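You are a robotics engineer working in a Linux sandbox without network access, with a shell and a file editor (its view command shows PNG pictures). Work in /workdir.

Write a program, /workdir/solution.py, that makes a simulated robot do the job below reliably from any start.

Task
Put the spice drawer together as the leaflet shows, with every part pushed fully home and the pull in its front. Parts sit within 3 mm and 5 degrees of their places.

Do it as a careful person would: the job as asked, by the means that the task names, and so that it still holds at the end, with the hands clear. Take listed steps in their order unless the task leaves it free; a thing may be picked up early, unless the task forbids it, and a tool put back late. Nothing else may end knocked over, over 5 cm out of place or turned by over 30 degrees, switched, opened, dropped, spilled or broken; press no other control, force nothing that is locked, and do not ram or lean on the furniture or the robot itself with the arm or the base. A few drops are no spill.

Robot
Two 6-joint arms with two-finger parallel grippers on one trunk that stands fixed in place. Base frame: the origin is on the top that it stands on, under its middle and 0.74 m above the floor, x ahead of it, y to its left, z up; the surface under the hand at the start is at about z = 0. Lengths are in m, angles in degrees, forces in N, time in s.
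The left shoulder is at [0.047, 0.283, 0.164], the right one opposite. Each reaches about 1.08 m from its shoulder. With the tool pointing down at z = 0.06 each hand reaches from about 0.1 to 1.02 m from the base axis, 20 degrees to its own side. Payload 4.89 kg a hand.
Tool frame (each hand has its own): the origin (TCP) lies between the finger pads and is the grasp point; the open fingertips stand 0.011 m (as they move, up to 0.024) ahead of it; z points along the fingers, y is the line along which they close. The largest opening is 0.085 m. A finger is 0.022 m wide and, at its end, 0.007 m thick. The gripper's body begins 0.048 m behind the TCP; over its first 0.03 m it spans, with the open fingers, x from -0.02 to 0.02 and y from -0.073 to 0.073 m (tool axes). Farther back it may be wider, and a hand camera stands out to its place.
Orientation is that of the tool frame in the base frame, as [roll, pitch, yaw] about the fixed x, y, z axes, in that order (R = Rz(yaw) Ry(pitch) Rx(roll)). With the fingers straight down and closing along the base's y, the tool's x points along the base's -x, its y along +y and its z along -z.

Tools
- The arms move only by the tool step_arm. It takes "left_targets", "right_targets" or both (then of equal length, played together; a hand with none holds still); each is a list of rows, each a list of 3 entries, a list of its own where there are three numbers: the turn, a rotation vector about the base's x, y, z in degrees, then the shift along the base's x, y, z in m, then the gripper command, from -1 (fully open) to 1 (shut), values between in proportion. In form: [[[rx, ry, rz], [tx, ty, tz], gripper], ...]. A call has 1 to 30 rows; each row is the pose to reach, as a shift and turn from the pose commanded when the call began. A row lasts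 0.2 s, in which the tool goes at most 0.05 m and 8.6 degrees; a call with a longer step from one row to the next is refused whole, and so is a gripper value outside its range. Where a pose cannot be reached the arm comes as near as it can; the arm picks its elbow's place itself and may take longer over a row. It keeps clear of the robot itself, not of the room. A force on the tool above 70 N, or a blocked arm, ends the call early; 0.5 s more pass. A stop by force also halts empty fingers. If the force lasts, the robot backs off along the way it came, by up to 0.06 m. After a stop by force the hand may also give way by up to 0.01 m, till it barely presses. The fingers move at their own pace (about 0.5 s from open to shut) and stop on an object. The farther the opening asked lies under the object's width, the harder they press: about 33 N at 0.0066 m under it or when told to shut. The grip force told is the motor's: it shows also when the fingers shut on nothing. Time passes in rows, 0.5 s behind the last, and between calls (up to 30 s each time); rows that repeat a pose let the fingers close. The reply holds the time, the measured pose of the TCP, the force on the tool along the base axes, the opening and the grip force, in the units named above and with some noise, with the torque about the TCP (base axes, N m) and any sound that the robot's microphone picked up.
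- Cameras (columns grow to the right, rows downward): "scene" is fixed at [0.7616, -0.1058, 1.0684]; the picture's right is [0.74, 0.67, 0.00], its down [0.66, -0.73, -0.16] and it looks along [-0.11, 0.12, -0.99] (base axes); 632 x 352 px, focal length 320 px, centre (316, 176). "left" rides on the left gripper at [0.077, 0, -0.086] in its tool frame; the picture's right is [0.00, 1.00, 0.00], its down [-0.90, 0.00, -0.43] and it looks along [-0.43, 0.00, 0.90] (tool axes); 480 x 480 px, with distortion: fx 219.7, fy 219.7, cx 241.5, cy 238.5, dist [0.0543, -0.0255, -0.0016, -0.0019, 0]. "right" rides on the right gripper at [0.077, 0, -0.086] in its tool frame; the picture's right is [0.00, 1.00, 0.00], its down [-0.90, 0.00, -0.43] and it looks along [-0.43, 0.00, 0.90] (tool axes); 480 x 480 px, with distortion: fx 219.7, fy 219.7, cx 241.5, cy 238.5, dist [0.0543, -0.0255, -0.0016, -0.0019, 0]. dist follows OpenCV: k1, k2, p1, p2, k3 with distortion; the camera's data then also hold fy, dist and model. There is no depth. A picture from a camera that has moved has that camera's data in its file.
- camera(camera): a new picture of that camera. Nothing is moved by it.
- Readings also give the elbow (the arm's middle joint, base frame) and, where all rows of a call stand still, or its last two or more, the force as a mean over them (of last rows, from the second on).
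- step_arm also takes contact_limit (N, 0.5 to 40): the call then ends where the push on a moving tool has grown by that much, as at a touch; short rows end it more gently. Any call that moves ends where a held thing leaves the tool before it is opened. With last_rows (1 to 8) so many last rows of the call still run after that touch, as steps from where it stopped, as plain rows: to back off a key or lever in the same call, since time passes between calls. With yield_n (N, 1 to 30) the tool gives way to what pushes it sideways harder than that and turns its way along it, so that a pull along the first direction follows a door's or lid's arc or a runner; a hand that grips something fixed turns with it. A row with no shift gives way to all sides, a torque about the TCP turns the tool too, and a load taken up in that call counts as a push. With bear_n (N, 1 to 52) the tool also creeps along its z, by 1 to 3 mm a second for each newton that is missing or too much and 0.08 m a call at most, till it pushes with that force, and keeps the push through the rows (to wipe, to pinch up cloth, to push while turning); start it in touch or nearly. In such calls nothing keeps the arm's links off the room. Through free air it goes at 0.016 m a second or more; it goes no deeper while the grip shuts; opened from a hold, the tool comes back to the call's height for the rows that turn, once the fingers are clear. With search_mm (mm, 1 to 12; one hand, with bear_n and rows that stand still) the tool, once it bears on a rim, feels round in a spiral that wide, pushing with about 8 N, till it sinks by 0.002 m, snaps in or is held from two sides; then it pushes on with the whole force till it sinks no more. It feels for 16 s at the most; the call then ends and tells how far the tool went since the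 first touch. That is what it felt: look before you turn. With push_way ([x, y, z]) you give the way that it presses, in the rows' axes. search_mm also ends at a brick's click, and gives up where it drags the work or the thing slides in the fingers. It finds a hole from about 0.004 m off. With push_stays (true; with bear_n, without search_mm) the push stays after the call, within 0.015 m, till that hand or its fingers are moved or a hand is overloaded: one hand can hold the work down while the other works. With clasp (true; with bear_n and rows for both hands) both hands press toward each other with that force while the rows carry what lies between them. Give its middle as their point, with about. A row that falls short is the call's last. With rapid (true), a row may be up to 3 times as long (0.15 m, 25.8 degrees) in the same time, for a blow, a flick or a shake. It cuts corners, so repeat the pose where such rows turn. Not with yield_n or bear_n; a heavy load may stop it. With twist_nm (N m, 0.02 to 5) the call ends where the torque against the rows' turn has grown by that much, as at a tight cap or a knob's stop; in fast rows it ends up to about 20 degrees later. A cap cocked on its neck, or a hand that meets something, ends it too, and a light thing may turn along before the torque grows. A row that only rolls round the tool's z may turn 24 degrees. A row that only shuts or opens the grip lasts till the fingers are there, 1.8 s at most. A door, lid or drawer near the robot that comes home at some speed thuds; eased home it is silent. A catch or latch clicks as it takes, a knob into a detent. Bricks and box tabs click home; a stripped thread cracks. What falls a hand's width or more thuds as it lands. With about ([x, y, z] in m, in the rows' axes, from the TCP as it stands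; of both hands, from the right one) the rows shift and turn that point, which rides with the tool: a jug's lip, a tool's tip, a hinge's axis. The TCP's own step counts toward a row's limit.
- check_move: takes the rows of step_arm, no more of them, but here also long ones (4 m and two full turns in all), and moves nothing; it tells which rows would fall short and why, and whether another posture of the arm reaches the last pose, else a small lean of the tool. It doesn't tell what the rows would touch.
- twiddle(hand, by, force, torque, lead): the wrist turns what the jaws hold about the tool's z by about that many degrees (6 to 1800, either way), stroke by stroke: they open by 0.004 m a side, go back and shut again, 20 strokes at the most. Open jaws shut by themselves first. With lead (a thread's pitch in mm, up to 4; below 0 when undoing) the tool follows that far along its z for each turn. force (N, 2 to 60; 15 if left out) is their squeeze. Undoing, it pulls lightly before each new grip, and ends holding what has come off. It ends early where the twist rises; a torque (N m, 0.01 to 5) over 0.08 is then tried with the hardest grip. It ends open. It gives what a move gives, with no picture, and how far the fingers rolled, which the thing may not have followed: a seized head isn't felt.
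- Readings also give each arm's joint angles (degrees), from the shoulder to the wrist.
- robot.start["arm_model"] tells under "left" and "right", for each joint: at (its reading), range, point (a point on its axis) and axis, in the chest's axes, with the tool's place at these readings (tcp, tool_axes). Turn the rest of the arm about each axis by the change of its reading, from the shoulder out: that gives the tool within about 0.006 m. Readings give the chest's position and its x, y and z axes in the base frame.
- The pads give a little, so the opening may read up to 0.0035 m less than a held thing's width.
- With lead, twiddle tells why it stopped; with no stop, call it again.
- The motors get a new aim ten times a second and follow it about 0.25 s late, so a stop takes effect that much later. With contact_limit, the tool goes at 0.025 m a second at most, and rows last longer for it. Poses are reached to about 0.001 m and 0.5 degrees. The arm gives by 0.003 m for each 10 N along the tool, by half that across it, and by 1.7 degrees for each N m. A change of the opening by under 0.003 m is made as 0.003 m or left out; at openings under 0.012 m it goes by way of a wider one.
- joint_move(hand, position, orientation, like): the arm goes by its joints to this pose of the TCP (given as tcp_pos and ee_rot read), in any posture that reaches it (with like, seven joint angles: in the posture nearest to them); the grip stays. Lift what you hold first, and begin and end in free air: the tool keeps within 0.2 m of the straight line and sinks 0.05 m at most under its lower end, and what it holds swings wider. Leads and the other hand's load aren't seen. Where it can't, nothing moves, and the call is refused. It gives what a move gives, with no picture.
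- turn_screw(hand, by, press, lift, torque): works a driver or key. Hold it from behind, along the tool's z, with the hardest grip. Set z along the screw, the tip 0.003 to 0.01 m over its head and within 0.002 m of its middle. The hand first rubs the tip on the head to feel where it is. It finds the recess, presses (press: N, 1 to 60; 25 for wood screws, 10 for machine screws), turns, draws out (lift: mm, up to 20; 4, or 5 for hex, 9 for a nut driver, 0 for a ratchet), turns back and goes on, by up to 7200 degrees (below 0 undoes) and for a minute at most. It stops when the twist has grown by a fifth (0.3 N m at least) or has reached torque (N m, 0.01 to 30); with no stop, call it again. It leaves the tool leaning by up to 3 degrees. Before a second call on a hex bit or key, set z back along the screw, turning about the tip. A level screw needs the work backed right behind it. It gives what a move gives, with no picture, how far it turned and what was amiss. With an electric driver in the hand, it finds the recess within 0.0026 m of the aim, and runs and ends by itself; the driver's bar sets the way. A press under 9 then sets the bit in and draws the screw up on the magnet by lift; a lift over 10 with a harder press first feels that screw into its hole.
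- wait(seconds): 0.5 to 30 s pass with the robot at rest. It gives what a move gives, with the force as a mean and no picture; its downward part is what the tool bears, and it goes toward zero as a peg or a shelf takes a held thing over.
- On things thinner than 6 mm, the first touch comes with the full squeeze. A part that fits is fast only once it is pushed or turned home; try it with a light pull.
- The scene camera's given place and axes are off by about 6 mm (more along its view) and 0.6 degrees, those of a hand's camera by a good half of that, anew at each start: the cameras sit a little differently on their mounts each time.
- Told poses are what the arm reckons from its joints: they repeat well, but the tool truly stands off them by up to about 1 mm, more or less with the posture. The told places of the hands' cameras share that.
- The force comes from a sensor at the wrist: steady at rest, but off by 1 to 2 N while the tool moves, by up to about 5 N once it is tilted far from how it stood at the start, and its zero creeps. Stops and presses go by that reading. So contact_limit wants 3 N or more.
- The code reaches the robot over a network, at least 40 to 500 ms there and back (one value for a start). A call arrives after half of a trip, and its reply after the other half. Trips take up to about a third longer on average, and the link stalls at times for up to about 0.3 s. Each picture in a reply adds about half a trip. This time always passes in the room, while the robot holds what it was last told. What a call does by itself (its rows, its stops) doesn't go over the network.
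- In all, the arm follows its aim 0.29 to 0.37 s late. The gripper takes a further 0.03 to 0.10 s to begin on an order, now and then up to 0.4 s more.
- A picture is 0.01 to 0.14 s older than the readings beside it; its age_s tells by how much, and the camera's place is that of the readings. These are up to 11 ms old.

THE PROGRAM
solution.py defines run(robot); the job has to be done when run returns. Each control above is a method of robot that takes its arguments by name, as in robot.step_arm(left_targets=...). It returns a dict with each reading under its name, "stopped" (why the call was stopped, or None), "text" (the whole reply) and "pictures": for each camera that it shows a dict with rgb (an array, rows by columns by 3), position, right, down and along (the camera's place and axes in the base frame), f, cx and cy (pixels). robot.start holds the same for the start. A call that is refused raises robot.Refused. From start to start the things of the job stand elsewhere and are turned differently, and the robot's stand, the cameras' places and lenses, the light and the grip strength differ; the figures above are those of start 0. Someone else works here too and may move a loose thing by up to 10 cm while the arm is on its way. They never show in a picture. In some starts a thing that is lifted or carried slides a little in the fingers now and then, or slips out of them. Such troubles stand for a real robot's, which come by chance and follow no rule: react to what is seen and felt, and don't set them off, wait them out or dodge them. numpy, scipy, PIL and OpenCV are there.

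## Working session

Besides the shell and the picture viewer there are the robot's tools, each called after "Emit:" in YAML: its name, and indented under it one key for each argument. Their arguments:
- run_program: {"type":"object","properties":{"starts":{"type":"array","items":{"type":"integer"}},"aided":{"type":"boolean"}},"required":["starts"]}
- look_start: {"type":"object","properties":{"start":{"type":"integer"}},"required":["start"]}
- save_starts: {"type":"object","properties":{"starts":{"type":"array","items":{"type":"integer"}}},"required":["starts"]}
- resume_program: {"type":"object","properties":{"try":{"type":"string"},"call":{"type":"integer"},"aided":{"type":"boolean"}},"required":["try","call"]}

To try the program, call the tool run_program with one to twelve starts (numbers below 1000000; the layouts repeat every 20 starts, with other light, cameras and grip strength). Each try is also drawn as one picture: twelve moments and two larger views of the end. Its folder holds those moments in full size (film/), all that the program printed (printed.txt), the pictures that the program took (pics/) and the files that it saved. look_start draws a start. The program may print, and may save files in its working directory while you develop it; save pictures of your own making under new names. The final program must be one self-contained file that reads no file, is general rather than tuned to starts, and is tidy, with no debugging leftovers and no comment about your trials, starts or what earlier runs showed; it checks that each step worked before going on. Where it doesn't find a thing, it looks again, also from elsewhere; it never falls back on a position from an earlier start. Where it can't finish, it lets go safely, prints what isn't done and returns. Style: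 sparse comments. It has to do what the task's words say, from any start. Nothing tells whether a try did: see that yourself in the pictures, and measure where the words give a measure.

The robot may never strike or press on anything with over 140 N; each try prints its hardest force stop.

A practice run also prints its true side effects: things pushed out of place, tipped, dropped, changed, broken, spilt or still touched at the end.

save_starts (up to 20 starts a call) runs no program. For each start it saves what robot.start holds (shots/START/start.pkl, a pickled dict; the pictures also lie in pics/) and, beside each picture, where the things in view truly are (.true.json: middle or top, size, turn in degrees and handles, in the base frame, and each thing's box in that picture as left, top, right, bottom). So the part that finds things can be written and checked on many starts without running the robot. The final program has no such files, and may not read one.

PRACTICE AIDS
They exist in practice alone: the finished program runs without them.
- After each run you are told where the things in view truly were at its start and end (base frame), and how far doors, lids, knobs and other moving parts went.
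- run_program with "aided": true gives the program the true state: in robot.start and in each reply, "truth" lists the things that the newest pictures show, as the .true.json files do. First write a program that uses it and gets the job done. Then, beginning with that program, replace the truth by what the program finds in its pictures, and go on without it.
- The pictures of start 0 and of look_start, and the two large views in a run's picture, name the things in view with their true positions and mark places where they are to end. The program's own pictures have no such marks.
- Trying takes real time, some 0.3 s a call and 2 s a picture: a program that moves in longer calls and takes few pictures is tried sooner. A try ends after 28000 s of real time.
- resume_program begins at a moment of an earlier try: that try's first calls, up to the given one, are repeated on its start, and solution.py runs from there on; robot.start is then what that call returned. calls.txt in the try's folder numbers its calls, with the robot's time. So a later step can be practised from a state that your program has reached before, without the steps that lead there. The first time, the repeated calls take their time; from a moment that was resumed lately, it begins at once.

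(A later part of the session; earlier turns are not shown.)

```bash
cd /workdir; ls; wc -l src/*.py; cat dev/mk.sh; cat src/g_job.py
```

```text
__pycache__
bak
dev
pics
runs
shots
solution.py
src
start0
v
  134 src/a_geom.py
   60 src/b_kit.py
  219 src/c1_vision.py
  184 src/c2_search.py
  221 src/d_arm.py
  229 src/e_scene.py
  209 src/f_handle.py
  327 src/g_job.py
 1583 total
#!/bin/bash
# mk.sh [experiment] [resume state]
cd /workdir; cat src/*.py dev/dbg.py dev/hooks.py dev/${1:-e6}.py > solution.py
if [ -n "$2" ]; then echo "RESUME='/workdir/$2'" >> solution.py; else echo "RESUME=None" >> solution.py; fi
python3 -m py_compile solution.py


# ---------------------------------------------------------------- the job

ATTEMPTS = 8
FINGER, CROSSING = 7.0, 18.0
NUDGES = [(0, 0), (0, 1), (0, -1), (1, 0), (-1, 0), (1, 1), (-1, -1), (1, -1), (-1, 1), (0, 2), (0, -2), (2, 0), (-2, 0)]


class Job(Handler):
    def release(self, arm):
        part = arm.let_go()
        arm.set_opening(part.thickness + 10)
        part.attach(self.front)

    def present(self, arm, T, watch, opening=None):
        """Takes a hand to the pose, where it and the other hand look at the work."""
        self.park(arm.other)
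        arm.travel(T, opening, rest=0)
        self.watch(arm.other, *watch)
        self.look_at_drawer()

    def line_up(self, part, goal, keys, slack):
        """Of the aims that the arm can take, the one that brings the part's key points nearest to their goal."""
        arm = part.parent
        near, steps, options = snap(inv(arm.error) @ goal @ inv(part.T)), grid((1, 1, 1)), []
        for turn in steps:
            T = from_angles(near[:3, 3], angles_of(near) + 0.5 * turn)
            off = inv(goal) @ arm.error @ T @ part.T
            miss = apply(off, keys) - keys + (steps @ goal[:3, :3])[:, None]
            cost = ((miss / slack) ** 2).sum(2).mean(1) + (norm(turn_of(off)) / 1.2) ** 2
            options.append((cost.min(), pose(steps[cost.argmin()]) @ T))
        return min(options, key=lambda option: option[0])[1]

    def back_off(self, arm, shift):
        arm.shift(shift, pace=8, rest=2)
        if arm.adrift:
            arm.reset_aim()
        self.look_at_drawer()

    def lower(self, part, goal, keys, slack, rims, watch):
        """Slides the part down, feeling at each rim (a height above its place) whether it has caught; the goal may depend on the rim."""
        def line(rim, nudge=(0, 0)):
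            place = pose(0.7 * self.front.T[:3, :2] @ (offset + nudge)) @ goal(rim)
            T = self.line_up(part, place, np.array(keys), np.array(slack))
            T[2, 3] = (inv(arm.error) @ place @ inv(part.T))[2, 3] + rim
            return T

        def enters(rim, nudges):
            for nudge in nudges:
                if self.passes(arm, line(rim, nudge)):
                    offset[:] += nudge
                    return True
        arm, offset = part.parent, np.zeros(2)
        self.present(arm, goal(rims[0]) @ at(z=rims[0] + 32) @ inv(part.T), watch)
        for count in (1, 5, 9, len(NUDGES)):
            below = [rim for rim in rims if line(rim)[2, 3] < arm.pose[2, 3] + 1]
            if all(enters(rim, NUDGES[:count]) for rim in below):
                if part is self.short and not self.passes(arm, line(CROSSING)):
                    return self.seat(part)
                if not arm.go(at(z=2) @ line(0), pace=5, rest=1, contact_limit=12):
                    arm.go(at(z=-2.5) @ line(0), at(z=float(part is self.long)) @ line(0), pace=1.5, rest=1)
                    return self.seat(part)
            self.back_off(arm, (0, 0, 6))
        raise Trouble(f"the {part.name} does not go in")

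    def seat(self, part):
        """Lets go of a part that has been lowered, and helps it on till it is seen to be home."""
        arm = part.parent
        self.release(arm)
        for _ in range(5):
            arm.shift((0, 0, 60), pace=20, rest=2)
            if self.look_at_drawer(part, (3, 3, 12, 0, 0, 0)) and self.is_home(part, 7):
                return
            if part is self.short and part.T[2, 3] > FLOOR_Z + CROSSING - 3:
                self.jiggle(arm)
            else:
                top = at(z=part.shape.high[2] + fingertip(0) - part.grasp[2, 3]) @ part.grasp
                T = inv(arm.error) @ self.front.T @ part.home @ top
                arm.travel(at(z=25) @ T, 0, rest=0)
                arm.go(at(z=-6) @ T, pace=5, contact_limit=15)
        raise Trouble(f"the {part.name} is not home")

    def jiggle(self, arm):
        """Moves the long divider about in its dados, so that the short one, which rests on it, drops into its notch."""
        grasp = hand(0, -42, 32, -90)
        self.square_sides(-0.3, 2.8, 2)
        self.present(arm, at(z=50) @ self.long.pose() @ grasp, (35, 0, 101, 110, 35), 24)
        T = snap(inv(arm.error) @ self.long.pose() @ grasp)
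        if not arm.go(T, pace=5, contact_limit=6):
            arm.set_opening(0)
            strokes = [(0, 1), (0, -1), (0, 1), (0, 0), (2, 0), (-2, 0), (2, 0), (0, 0)]
            arm.go(*(pose(self.front.T[:3, :2] @ stroke) @ T for stroke in strokes for _ in range(2)), pace=1.5)
            arm.set_opening(16)

    def passes(self, arm, T):
        """Whether the tool gets down through this pose; if not, it lifts the part off the rim again."""
        if not arm.go(at(z=max(arm.aim[2, 3] - T[2, 3] - 8, 2)) @ T, at(z=2) @ T, pace=5, rest=3, contact_limit=5):
            force, torque = arm.force, arm.torque
            stopped = arm.go(at(z=-3.5) @ T, pace=4, rest=3, contact_limit=5)
            if not stopped and (arm.force - force)[2] < 2.2 and abs((arm.torque - torque) @ T[:3, 1]) < 0.12:
                return True
        arm.go(at(z=3) @ arm.pose, pace=8, rest=1)
        if arm.adrift:
            arm.reset_aim()
        return False

    def fit_side(self, part):
        # The side keeps its shoulder off the front till that is below the front's top.
        def goal(rim):
            return self.front.T @ part.home @ at(-2.2 if rim > 55 else -0.3, 0, 0, -0.3 * np.sign(part.home[1, 3]))
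        self.lower(part, goal, [(0, 0, 5.4)], (0.5, 0.3, 9), [58, 52.6], (36, part.home[1, 3], 72, 108, 40))

    def square_sides(self, least, most, each):
        """The sides swivel in their dovetails; pinches them straight till their spread at the back, summed and each, is within bounds."""
        def side_at(s, spread):
            return self.sides[s].home @ at(yaw=s * np.degrees(spread / BACK_DADO))
        for _ in range(6):
            out = self.spread(BACK_DADO)
            if least < sum(out.values()) < most and max(map(abs, out.values())) < each:
                return
            target = (least + most) / 4
            s = max(out, key=out.get)
            s = s if out[s] > target + 0.8 else -s
            arm, side = self.arms[s < 0], self.sides[s]
            place = side_at(s, target)
            T = self.front.T @ place @ hand(-132, 0, 62)
            self.park(arm.other)
            arm.travel(at(z=40) @ T, 30)
            self.look_at_drawer()
            T = inv(arm.error) @ self.front.T @ place @ hand(-132, 0, 62)
            if not arm.go(at(z=25) @ T, T, pace=5, contact_limit=6):
                arm.set_opening(0)
                arm.set_opening(26)
                side.T = place
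                self.sides[-s].T = side_at(-s, max(out[-s], -1.1 - target))
            arm.shift((0, 0, 60), pace=20)
            self.watch(arm.other, 15, 0, 75, 130, 30)
            self.look_at_drawer()
        raise Trouble("the sides do not stand square")

    def brace(self, arm, part):
        finger = self.bracing(arm, part, part.grasp)
        arm.travel(pose((10 if part.shape is SLAT else -10) * self.front.T[:3, 0]) @ finger, 0, rest=0)
        arm.go(inv(arm.error) @ finger, pace=4, rest=3)
        self.look_at_drawer(part if part.parent is self.front else None, (6, 0, 0, 0, 0, 0))

    def fit_slat(self, part):
        def aim(depth, y=0, yaw=0, tilt=0, z=0):
            goal = self.across(SIDE_END, SLAT_Z) @ pose((depth - SLAT_WIDTH / 2, y, z + 0.5), (tilt, 0, yaw))
            return self.line_up(part, goal, corners, np.array((3, 0.8, 0.4)))
        arm = part.parent
        corners = np.array([(SLAT_WIDTH / 2, y, 3) for y in (56.3, -56.3)])
        self.present(arm, self.across(SIDE_END, SLAT_Z) @ at(-36, 0, 4) @ inv(part.T), (-110, 0, 101, 100, 35))
        self.brace(arm.other, part)
        for nudge in NUDGES[:1] + NUDGES[:5]:
            gap = sum(self.spread(SIDE_END).values()) / 2
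            if gap > 2.4 or self.depth(part) > ENGAGED:
                break
            # One corner goes in first and then moves toward its groove's bottom, which leaves the other room.
            way = [(-7, gap + 0.2, -3.5), (0.5, gap + 0.2, -3.5), (0.5, 3 - gap, -3.5), (5, 1.5 - gap, 0), (9, 0, 0), (39, 0, 0)]
            arm.go(aim(*way[0], *nudge), pace=4, rest=2)
            arm.go(*(aim(*step, *nudge) for step in way[1:]), pace=2.5, rest=1, contact_limit=9)
            self.look_at_drawer()
            ends = np.array([apply(inv(side.pose()) @ part.pose(), corner) * (1, s, 1) for (s, side), corner in zip(self.sides.items(), corners)])
            if ends[:, 0].min() > SIDE_END + 14 and ends[:, 1].min() > -3.6:
                self.release(arm)
                return self.push_slat(arm, part)
            self.back_off(arm, (SIDE_END - 6 - ends[:, 0].max()) * self.front.T[:3, 0])
        raise Trouble(f"the {part.name} does not go into the grooves")

    def push_slat(self, arm, part):
        """Pushes a slat that lies in the grooves home, in strokes, for the fingertips stick to its edge and bear down on it."""
        def finger(x, goal, z=0):
            lean = np.clip(35 + 0.2 * goal, 5, 28)
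            edge = pose((x - SLAT_WIDTH / 2, 0, 3.5 + 0.16 * lean + z), (0, -lean, 0))
            return inv(arm.error) @ self.front.T @ edge @ hand(-FINGER, 0, fingertip(0), -90 * arm.side)
        end = part.home[0, 3]
        for force in (10, 12, 16, 20):
            x = part.T[0, 3]
            arm.go(at(z=16) @ arm.aim, finger(x - 7, x, 20), pace=20)
            arm.set_opening(0)
            for goal in [*np.arange(x + 18, end - 10, 35), end + 4 + 0.5 * force]:
                sag = 2.5 * (x < SIDE_END + 3)
                if arm.go(finger(x - 6, goal, -sag), finger(goal, goal), pace=5, contact_limit=force):
                    break
                x = goal
            tip = apply(inv(self.front.T) @ arm.error @ arm.pose, (0, 0, fingertip(0)))
            part.T = at(min(tip[0] + FINGER + SLAT_WIDTH / 2 + 4, end), 0, SLAT_Z)
            x = min(part.T[0, 3] - 8, -70)
            arm.go(pose(-6 * self.front.T[:3, 0]) @ arm.aim, finger(x, x, 68), pace=20, rest=2)
            if self.look_at_drawer(part, (15, 0, 0, 0, 0, 0)) and -1.2 < part.T[0, 3] - end < 3:
                return
        raise Trouble(f"the {part.name} is not home")

    def fit_back(self, part):
        self.lower(part, lambda rim: self.place_of(part), [(0, 55, 0), (0, -55, 0)], (0.3, 0.6, 9), [52], (-45, 0, 101, 110, 35))

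    def fit_long(self, part):
        def goal(rim):
            T = self.place_of(part)
            return T @ at(y=np.clip((inv(T) @ self.across(CROSS_DADO, FLOOR_Z))[1, 3], -0.4, 0.4))
        self.lower(part, goal, [(0, 75, 0), (0, -75, 0)], (0.3, 0.5, 9), [47, 40.6], (-5, 0, 80, 115, 40))

    def fit_short(self, part):
        def goal(rim):
            T = self.place_of(part)
            return T @ at(*np.clip((inv(T) @ self.long.pose())[:2, 3], -0.8, 0.8) * (0.4 if rim > CROSSING else 1))
        self.lower(part, goal, [(0, 54, 0), (0, -54, 0)], (0.3, 0.3, 9), [41], (35, 0, 101, 110, 35))

    def fit_pull(self, part):
        arm, watch = part.parent, (125, 0, 75, 85, 40)
        self.present(arm, self.front.T @ part.home @ at(36) @ inv(part.T), watch)
        self.brace(arm.other, part)
        for nudge in NUDGES[:1] + NUDGES[:5]:
            before, *way = (self.line_up(part, self.front.T @ part.home @ at(x, *nudge), np.array([(-19, 0, 0)]), np.array((3, 0.3, 0.3)))
                            for x in (15, 11, -12))
            arm.go(before, pace=5, rest=2)
            arm.go(*way, pace=3, contact_limit=15)
            self.look_at_drawer(hidden=True)
            if (inv(self.front.T @ part.home) @ part.pose())[0, 3] < 5:
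                break
            self.back_off(arm, 20 * self.front.T[:3, 0])
        else:
            raise Trouble("the pull does not go into its hole")
        self.release(arm)
        arm.shift((0, 0, 70), pace=20)
        arm.other.shift(-8 * self.front.T[:3, 0], pace=8)
        self.park(arm)
        self.watch(arm.other, *watch)
        if not (self.look_at_drawer(part, (12, 0, 0, 0, 0, 0)) and self.is_home(part, 2.2)):
            raise Trouble("the pull is not home")

    def resume(self, part):
        """Goes on with a part that has been found again, if it is in the drawer; tells whether it is home then."""
        part.T = min((part.T @ pose(turn=turn) for turn in turns_alike(part.shape)), key=lambda T: distance(T, self.front.T @ part.home))
        part.attach(self.front)
        if part.shape is SLAT and self.depth(part) > ENGAGED:
            arm = min(self.arms, key=lambda arm: self.fitting_strain(arm, part, self.grasps(part, arm)[0]))
            part.grasp = self.grasps(part, arm)[0]
            self.park(arm.other)
            arm.travel(at(z=50) @ self.letting_go(part, part.grasp), 0)
            self.brace(arm.other, part)
            self.push_slat(arm, part)
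        elif not self.is_home(part, 2.2 if part is self.pull else 7):
            part.attach(None)
        return part.parent is self.front

    def install(self, part, attempt):
        if attempt or not (part.known and self.front.known):
            self.recover(part, attempt)
            if self.resume(part):
                return
        if len(self.drawer) > 2:
            self.square_sides({SLAT: -1.2, BACK: -0.3}.get(part.shape, -2), 3, 4.5)
        self.pick(part)
        if part.shape is SLAT and part.source[2, 2] < 0.9995:
            # A slat that lay askew is not held level enough for the grooves.
            self.put_down(part.parent)
            self.pick(part)
        fitting = {SLAT: self.fit_slat, BACK: self.fit_back, LONG: self.fit_long, SHORT: self.fit_short, PULL: self.fit_pull}
        fitting.get(part.shape, self.fit_side)(part)

    def finish(self, attempt):
        if attempt:
            self.recover(self.front, attempt)
        else:
            self.inspect()
        self.square_sides(-1.5, 2.2, 1.3)
        for part in self.parts[1:]:
            if not self.is_home(part, 2.8):
                raise Trouble(f"the {part.name} is not in its place")

    def inspect(self):
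        for arm in self.arms:
            self.park(arm)
        for arm in self.arms:
            self.watch(arm, -45, 0, 101, 110, 35)
        self.look_at_drawer()

    def clear_hands(self, attempt):
        for arm in self.arms[::(-1) ** attempt]:
            if arm.blocked:
                arm.blocked = False
                self.park(arm.other)
        for arm in sorted(self.arms[::(-1) ** attempt], key=lambda arm: bool(arm.held)):
            if arm.held:
                self.put_down(arm)
            self.park(arm)

    def recover(self, part, attempt):
        """Empties the hands and finds out anew how things stand; a front that has been moved goes back to its place."""
        self.clear_hands(attempt)
        part.attach(None)
        self.seek(part)
        if len(self.drawer) > 1:
            self.inspect()
        elif self.front.stand is not None and distance(self.front.T, self.front.stand) > 20:
            self.pick(self.front)
            self.put_down(self.front.parent)

    def persist(self, step, *arguments):
        for attempt in range(ATTEMPTS):
            try:
                return step(*arguments, attempt)
            except (Trouble, self.rig.robot.Refused) as trouble:
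                reason = trouble
        raise Trouble(reason)


def run(robot):
    job = Job(robot)
    left = job.parts[1:]
    try:
        job.calibrate()
        job.persist(job.survey)
        while left:
            job.persist(job.install, left[0])
            left.pop(0)
        job.persist(job.finish)
        print("The drawer is put together.")
    except Trouble as trouble:
        print(f"Not finished: {trouble}. Still to set in: {', '.join(part.name for part in left) or 'nothing'}.")
    try:
        job.persist(job.clear_hands)
    except Trouble as trouble:
        print(f"The hands are not clear: {trouble}.")
```

```bash
cd /workdir; cat src/a_geom.py src/b_kit.py src/d_arm.py
```

```text
"""Assembles the spice drawer kit with two arms. Lengths are in mm, angles in degrees, forces in N."""
from functools import cache, cached_property
from itertools import product

import cv2
import numpy as np
from scipy.spatial import ConvexHull, cKDTree
from scipy.spatial.distance import cdist
from scipy.spatial.transform import Rotation


# ---------------------------------------------------------------- poses

def pose(shift=(0, 0, 0), turn=(0, 0, 0)):
    """A pose from a shift and a rotation vector, or a stack of poses from arrays of them."""
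    R = Rotation.from_rotvec(np.radians(turn)).as_matrix()
    T = np.tile(np.eye(4), R.shape[:-2] + (1, 1))
    T[..., :3, :3], T[..., :3, 3] = R, shift
    return T


def at(x=0.0, y=0.0, z=0.0, yaw=0.0):
    return pose((x, y, z), (0, 0, yaw))


def inv(T):
    out = np.eye(4)
    out[:3, :3] = T[:3, :3].T
    out[:3, 3] = -T[:3, :3].T @ T[:3, 3]
    return out


def apply(T, points):
    shift = T[:3, 3] if T.ndim == 2 else T[:, None, :3, 3]
    return np.asarray(points, float) @ np.swapaxes(T[..., :3, :3], -1, -2) + shift


def turn_of(T):
    return Rotation.from_matrix(T[:3, :3]).as_rotvec(degrees=True)


def yaw_of(T):
    return np.degrees(np.arctan2(T[1, 0], T[0, 0]))


def wrap(angle):
    return (angle + 180) % 360 - 180


def norm(v):
    return np.linalg.norm(v, axis=-1)


# ---------------------------------------------------------------- shapes

def box(x, y, z):
    return np.array([(a, b, c) for a in x for b in y for c in z], float)


def upright(outline, z):
    return np.array([(a, b, c) for a, b in outline for c in z], float)


def lathe(profile, sides=24):
    angles = np.arange(sides) * 2 * np.pi / sides
    return np.array([(x, r * np.cos(a), r * np.sin(a)) for x, r in profile for a in angles])


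def hull_planes(points):
    hull = ConvexHull(points)
    _, first, face = np.unique(np.round(hull.equations, 4) + 0.0, axis=0, return_index=True, return_inverse=True)
    return hull, hull.equations[first], face.ravel()


class Shape:
    """A union of convex solids, with points sampled along its outer edges."""

    def __init__(self, solids, spacing=2.0):
        self.solids = solids
        self.corners = np.vstack(solids)
        self.low, self.high = self.corners.min(0), self.corners.max(0)
        self.middle = (self.low + self.high) / 2
        hulls = [hull_planes(s) for s in solids]
        self.planes = [h[1] for h in hulls]
        points, ways, faces = [], [], []
        for k, (hull, planes, face) in enumerate(hulls):
            for i, triangle in enumerate(hull.simplices):
                for corner, j in enumerate(hull.neighbors[i]):
                    if face[i] >= face[j]:
                        continue
                    a, b = solids[k][np.delete(triangle, corner)]
                    n = max(1, round(norm(b - a) / spacing))
                    t = (np.arange(n) + 0.5) / n
                    p = a + t[:, None] * (b - a)
                    free = np.ones(n, bool)
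                    for m, other in enumerate(self.planes):
                        if m != k:
                            free &= (p @ other[:, :3].T + other[:, 3]).max(1) > 0.02
                    points += list(p[free])
                    ways += [(b - a) / norm(b - a)] * free.sum()
                    faces += [(planes[face[i], :3], planes[face[j], :3])] * free.sum()
        self.points, self.ways, self.faces = map(np.array, (points, ways, faces))
        self.core = 0.6 * self.points + 0.4 * self.middle
        self.sharp = (self.faces[:, 0] * self.faces[:, 1]).sum(1) < 0.5

    def holds(self, points, depth=0.0):
        return np.any([(points @ planes[:, :3].T + planes[:, 3]).max(1) < -depth for planes in self.planes], axis=0)

    def resting(self, turn):
        """The pose, turned so, that rests on z = 0 with its middle over the origin."""
        T = pose(turn=turn)
        T[:3, 3] = -np.r_[apply(T, self.middle)[:2], apply(T, self.corners)[:, 2].min()]
        return T

    def outline(self, T):
        """Edge samples that bound the shape at this pose as seen from above, their directions, and their height."""
        up = self.faces @ T[2, :3] > 0.05
        i = np.nonzero((up[:, 0] != up[:, 1]) & ~self.hides(1e5 * T[2, :3], self.points))[0]
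        points = apply(T, self.points[i])
        height = np.quantile(points[:, 2], 0.5, method="nearest")
        level = np.abs(points[:, 2] - height) < 6
        return points[level], self.ways[i[level]] @ T[:3, :3].T, height

    def hides(self, eye, points, margin=0.0):
        """Which of the points are hidden from the eye; both are in the shape's frame."""
        hidden = np.zeros(len(points), bool)
        for planes in self.planes:
            start = points @ planes[:, :3].T + planes[:, 3] + 0.03 - margin
            rate = (eye - points) @ planes[:, :3].T
            t = -start / np.where(np.abs(rate) < 1e-9, 1e-9, rate)
            enter = np.where(rate < 0, t, 0).max(1)
            leave = np.where(rate > -1e-9, t, 1).min(1)
            hidden |= (enter < leave) & (leave < 1)
        return hidden


# ---------------------------------------------------------------- the kit

# Parts stand on z = 0 of their own frames, a side with its dovetail at the origin.
# The drawer's frame is that of its front, with x pointing out of the drawer.
BOARD_TOP, RAIL_TOP = 9.0, 18.0
SIDE_Y, SIDE_END, BACK_DADO, CROSS_DADO = 57.25, -170.0, -155.0, -77.0
SLAT_WIDTH, SLAT_Z, FLOOR_Z, HOLE_Z = 48.3, 5.2, 11.0, 32.2


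def front_solids():
    solids = [box((-0.7, 9), (-70, 70), (0, 58)), box((-5.1, -0.7), (-3.4, 3.4), (0, 58)),
              box((-9, -5.1), (-3.4, 3.4), (0, 10.5))]
    for s in (1, -1):
        inner = [(-9, s * (SIDE_Y - 3.4)), (-0.7, s * (SIDE_Y - 5.05))]
        outer = [(-9, s * (SIDE_Y + 3.4)), (-0.7, s * (SIDE_Y + 5.05))]
        solids += [upright(inner + [(-9, s * 3.4), (-0.7, s * 3.4)], (0, 58)),
                   upright(outer + [(-9, s * 70), (-0.7, s * 70)], (0, 58)), upright(inner + outer, (0, 5))]
    return solids


def side_solids(s):
    solids = [box((SIDE_END, -4.4), (0, 5), (0, 52)), upright([(-4.4, -3), (-4.4, 3), (4, 4.6), (4, -4.6)], (5.4, 52))]
    rear = [((SIDE_END, BACK_DADO - 5.4), -5), ((BACK_DADO - 5.4, BACK_DADO + 5.4), -1)]
    upper = [((BACK_DADO + 5.4, CROSS_DADO - 3.4), -5), ((CROSS_DADO - 3.4, CROSS_DADO + 3.4), -2), ((CROSS_DADO + 3.4, -4.4), -5)]
    solids += [box(x, (y, 0), (11.6, 52)) for x, y in rear + upper]
    solids += [box(x, (y, 0), (0, 5)) for x, y in rear + [((BACK_DADO + 5.4, -4.4), -5)]]
    return [p * (1, s, 1) for p in solids]


def notched_solids(half_thick, half_length, height, middle_x, middle_z):
    x = (-half_thick, half_thick)
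    return [box(x, (-half_length, -3.45), (0, height)), box(x, (3.45, half_length), (0, height)),
            box(middle_x, (-3.45, 3.45), middle_z)]


BOARD = Shape([box((-170, 170), (-430, 430), (0, BOARD_TOP))], spacing=5.0)
LEAFLET = Shape([np.array([(x, y, z) for x, z in ((96, 2), (-44, 264), (-45, 263)) for y in (-210, 210)], float)], spacing=8.0)
EASEL = np.array([(96 - 141 * z / 264, y, z) for y, z in product(np.linspace(-210, 210, 43), np.linspace(0, 264, 31))])
FRONT = Shape(front_solids())
SIDES = {s: Shape(side_solids(s)) for s in (1, -1)}
BACK = Shape(notched_solids(4.9, 55.7, 51.6, (-4.9, 1), (0, 51.6)))
LONG = Shape(notched_solids(2.9, 76, 35.7, (-2.9, 2.9), (0, 18)))
SHORT = Shape(notched_solids(2.9, 54.6, 35.7, (-2.9, 2.9), (18, 35.7)))
SLAT = Shape([np.vstack([box((-24.1, 24.1), (-56.3, 56.3), (1, 4.9)), box((-22.7, 22.7), (-56.3, 56.3), (0.1, 5.8))])])
PULL = Shape([lathe([(-19, 4.2), (-18, 5), (-7, 5)]), lathe([(-7, 8.5), (-5, 8.5), (-1, 5.6)]), lathe([(-1, 5.6), (3, 6.6)]),
              lathe([(3, 6.6), (6.8, 13), (15.2, 13), (19, 9.3)])], spacing=1.0)


def chocks(spots, half_thick):
    return [box((x - 7, x + 7), (s * (half_thick + 0.7), s * (half_thick + 8.7)), (0, 4)) for x in spots for s in (1, -1)]


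# What holds each part on the board as it is laid out.
STANDS = {shape: Shape(solids).points for shape, solids in [
    *((side, chocks((-139, -20), 5)) for side in SIDES.values()),
    *((shape, [p[:, [1, 0, 2]] for p in chocks((-y, y), shape.high[0])]) for shape, y in ((BACK, 42), (LONG, 55), (SHORT, 40))),
    (SLAT, [box((-43, 43), (y - 4, y + 4), (z - 4.5, z)) for y in (38, -38) for z in (0, -4.5)]),
    (PULL, [box((-17, -8), (y - 6, y + 6), (z - 7, z)) for y in (7, -7) for z in (1, -6)])]}


# ---------------------------------------------------------------- arms

DOWN = pose(turn=(0, 180, 0))
CLEAR_Z, LOW_Z = 150.0, 85.0


class Trouble(Exception):
    """A step did not work out."""


def hand(x=0.0, y=0.0, z=0.0, heading=0.0, lean=0.0):
    """A tool pose with the fingers down, the camera behind it as seen along the heading."""
    return at(x, y, z, heading) @ pose(turn=(lean, 0, 0)) @ DOWN


def from_angles(position, angles):
    T = pose(position)
    T[:3, :3] = Rotation.from_euler("xyz", angles, degrees=True).as_matrix()
    return T


def angles_of(T):
    return Rotation.from_matrix(T[:3, :3]).as_euler("xyz", degrees=True)


def snap(T):
    """The arm takes its aims in whole millimetres and half degrees."""
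    return from_angles(np.round(T[:3, 3]), np.round(2 * angles_of(T)) / 2)


def distance(A, B):
    return norm(A[:3, 3] - B[:3, 3]) + norm(turn_of(A @ inv(B)))


def between(A, B, pace, swing):
    shift, turn = B[:3, 3] - A[:3, 3], turn_of(B @ inv(A))
    n = max(1, int(np.ceil(max(norm(shift) / pace, norm(turn) / swing) - 1e-6)))
    shares = np.arange(1, n + 1)[:, None] / n
    return list(pose(A[:3, 3] + shares * shift, shares * turn) @ pose(turn=turn_of(A)))


class Arm:
    def __init__(self, rig, name):
        self.rig, self.name = rig, name
        self.side = 1 if name == "left" else -1
        self.command = -1.0
        self.aim = self.pose
        self.adrift = self.blocked = False
        self.held, self.held_width = None, 0.0
        self.foot = 1000 * (np.array(rig.state["arm_model"][name]["point"][0]) + rig.state["chest position"])
        self.error, self.parking = np.eye(4), hand(330, 240 * self.side, 640)
        self.mount = inv(self.pose) @ camera_pose(rig.state["pictures"][name])
        self.seat = Link(np.eye(4))

    def read(self, key):
        return self.rig.state[f"{self.name}_{key}"]

    @property
    def pose(self):
        return from_angles(1000 * np.array(self.read("tcp_pos")), self.read("ee_rot"))

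    @property
    def width(self):
        return 1000 * self.read("gripper_width")

    @property
    def force(self):
        return np.array(self.read("contact_force"))

    @property
    def torque(self):
        return np.array(self.read("wrist_torque"))

    @property
    def other(self):
        return self.rig.arms[self.side > 0]

    def azimuth(self, wrist):
        way = wrist[:2] - self.foot[:2]
        return np.degrees(np.arctan2(way[1], way[0]) + self.side * np.arcsin(min(134 / norm(way), 1)))

    def posture(self, T):
        """At this tool pose: how far the arm is stretched, how far its last joint is turned, and its links as capsules."""
        wrist = apply(T, (0, 0, -242))
        ahead, across, up = at(yaw=self.azimuth(wrist))[:3, :3].T
        out, back = self.side * across, np.cross(across, T[:3, 2])
        back /= norm(back)
        shoulder, knuckle = self.foot - 138 * out, wrist + 100 * back
        stretch = norm(knuckle - shoulder)
        lift = np.arctan2((knuckle - shoulder) @ ahead, knuckle[2] - shoulder[2])
        lift -= np.arccos(np.clip((425 ** 2 + stretch ** 2 - 392 ** 2) / (2 * 425 * stretch), -1, 1))
        elbow = shoulder + 425 * (np.sin(lift) * ahead + np.cos(lift) * up)
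        links = [(shoulder + 100 * out, shoulder - 20 * out, 60), (shoulder, elbow, 50), (elbow + 131 * out, knuckle + 127 * out, 40),
                 (knuckle + 140 * out, knuckle, 40), (knuckle + 22 * back, wrist, 40), (wrist, apply(T, (0, 0, -70)), 40),
                 (*apply(T, [(0, 0, -110), (75, 0, -110)]), 30)]
        return stretch, np.degrees(np.arctan2(back @ T[:3, 1], back @ T[:3, 0])), links

    def twist(self, T):
        return self.posture(T)[1]

    def strain(self, T, obstacle, beside=None):
        """How much of a safe distance the arm lacks at T, to the obstacle's points and to the other arm at the pose beside it.

        It is very large where the arm can't get to T from above."""
        lacks = [0.0]
        for stretch, twist, links in map(self.posture, (self.above(T), T)):
            if not 170 < stretch < 805 or abs(twist) > 168 or T[2, 2] > -0.55:
                return 500.0
            lacks += [radius + 9 - obstacle.query(np.linspace(a, b, 40))[0].min() for a, b, radius in links]
        if beside is not None:
            for (a, b, r), (c, d, s) in product(links[2:], self.other.posture(beside)[2][2:]):
                lacks.append(2 * (r + s + 30 - cdist(np.linspace(a, b, 20), np.linspace(c, d, 20)).min()))
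        return max(lacks)

    def rows(self, poses):
        return {self.name + "_targets": [[turn_of(T @ inv(self.aim)).tolist(), ((T - self.aim)[:3, 3] / 1000).tolist(), self.command] for T in poses]}

    def play(self, poses, **options):
        """Runs the poses as rows; tells why they were stopped, if they were."""
        base = self.aim
        self.rig.state = self.rig.robot.step_arm(**self.rows(poses), **options)
        stopped, fell_short = self.rig.state["stopped"], "out of reach" in self.rig.state["text"]
        self.aim, self.blocked = poses[-1], fell_short
        if stopped or fell_short:
            path = [T for a, b in zip([base] + poses, poses) for T in between(a, b, 0.2, 0.2)]
            self.aim = min(path, key=lambda T: distance(T, self.pose))
            self.other.aim = self.other.pose
            self.adrift = self.other.adrift = True
        if distance(self.aim, self.pose) > (2.2 if stopped or fell_short else 15) and (stopped or norm(self.force) < 10):
            self.aim = self.pose
        for arm in self.rig.arms:
            if arm.held and arm.width < 0.5 * arm.held_width:
                arm.held.known = False
                raise Trouble(f"the {arm.let_go().name} slipped out of the fingers")
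        if fell_short:
            raise Trouble(f"the {self.name} arm can't reach where it should")
        return stopped

    def go(self, *targets, pace=40.0, rest=0, **options):
        stops = [self.aim] + [snap(T) for T in targets]
        poses = [T for a, b in zip(stops, stops[1:]) for T in between(a, b, pace, 8.0)] + stops[-1:] * rest
        for k in range(0, len(poses), 30):
            stopped = self.play(poses[k:k + 30], **options)
            if stopped:
                return stopped

    def shift(self, shift, **options):
        return self.go(pose(shift) @ self.aim, **options)

    def above(self, T):
        rise = max(CLEAR_Z - T[2, 3], 0)
        drawn_back = T @ at(z=rise / min(T[2, 2], -0.5))
        return drawn_back if self.posture(drawn_back)[0] < 790 else at(z=rise) @ T

    def reset_aim(self):
        """After a stop the robot's aim is only roughly known; a move by the joints sets it anew."""
        T = snap(self.pose)
        self.rig.state = self.rig.robot.joint_move(hand=self.name, position=(T[:3, 3] / 1000).tolist(),
                                                   orientation=angles_of(T).tolist(), like=self.read("joint angles"))
        self.aim, self.adrift = T, False

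    def route(self, start, T):
        """Backs off clear of the work, goes across, turning the way that the wrist allows, and comes in to T."""
        up, over = self.above(start), self.above(T)
        middle, twists = (up + over)[:3, 3] / 2, (self.twist(up), self.twist(over))
        return [up] + [hand(*middle, np.mean(twists) + self.azimuth(middle))] * int(np.ptp(twists) > 110) + [over, T]

    def travel(self, T, opening=None, rest=3):
        stops = self.route(self.aim, T)
        if self.adrift or opening is not None and self.aim[2, 3] < LOW_Z:
            self.go(stops[0])
        elif distance(self.aim, T) < 12:
            stops = [T]
        if self.adrift:
            self.reset_aim()
        if opening is not None:
            self.command = 1 - 2 * opening / 85
        if T[2, 3] < LOW_Z:
            stopped = self.go(*stops[:-1]) or self.go(T, pace=10, rest=rest, contact_limit=15)
        else:
            stopped = self.go(*stops, rest=rest)
        if stopped or distance(self.pose, T) > 6:
            raise Trouble(f"the {self.name} hand did not get where it should")

    def set_opening(self, width):
        self.command = 1 - 2 * width / 85
        self.play([self.aim])

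    def grip(self, part, width):
        self.set_opening(0)
        if abs(self.width - width) > 3.5:
            self.set_opening(min(self.width + 16, 85))
            raise Trouble(f"the fingers did not close on the {part.name}")
        self.held, self.held_width = part, width
        part.attach(self)

    def let_go(self):
        part, self.held = self.held, None
        part.attach(None)
        return part


class Rig:
    def __init__(self, robot):
        self.robot, self.state = robot, robot.start
        self.arms = [Arm(self, "left"), Arm(self, "right")]

    def views(self, *cameras, pictures=None):
        """Views from the given hands' cameras; None stands for the scene camera."""
        tools = {arm: Link(arm.pose, arm.pose) for arm in self.arms}
        hands = {arm: hand_shape(round(arm.width)) for arm in self.arms}
        views = []
        for arm in cameras:
            name = arm.name if arm else "scene"
            picture = (pictures or self.robot.camera(camera=name)["pictures"])[name]
            if arm:
                tools[arm].T = tools[arm].anchor = camera_pose(picture) @ inv(arm.mount)
            views.append(View(picture, arm, tools, hands))
        return views
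```

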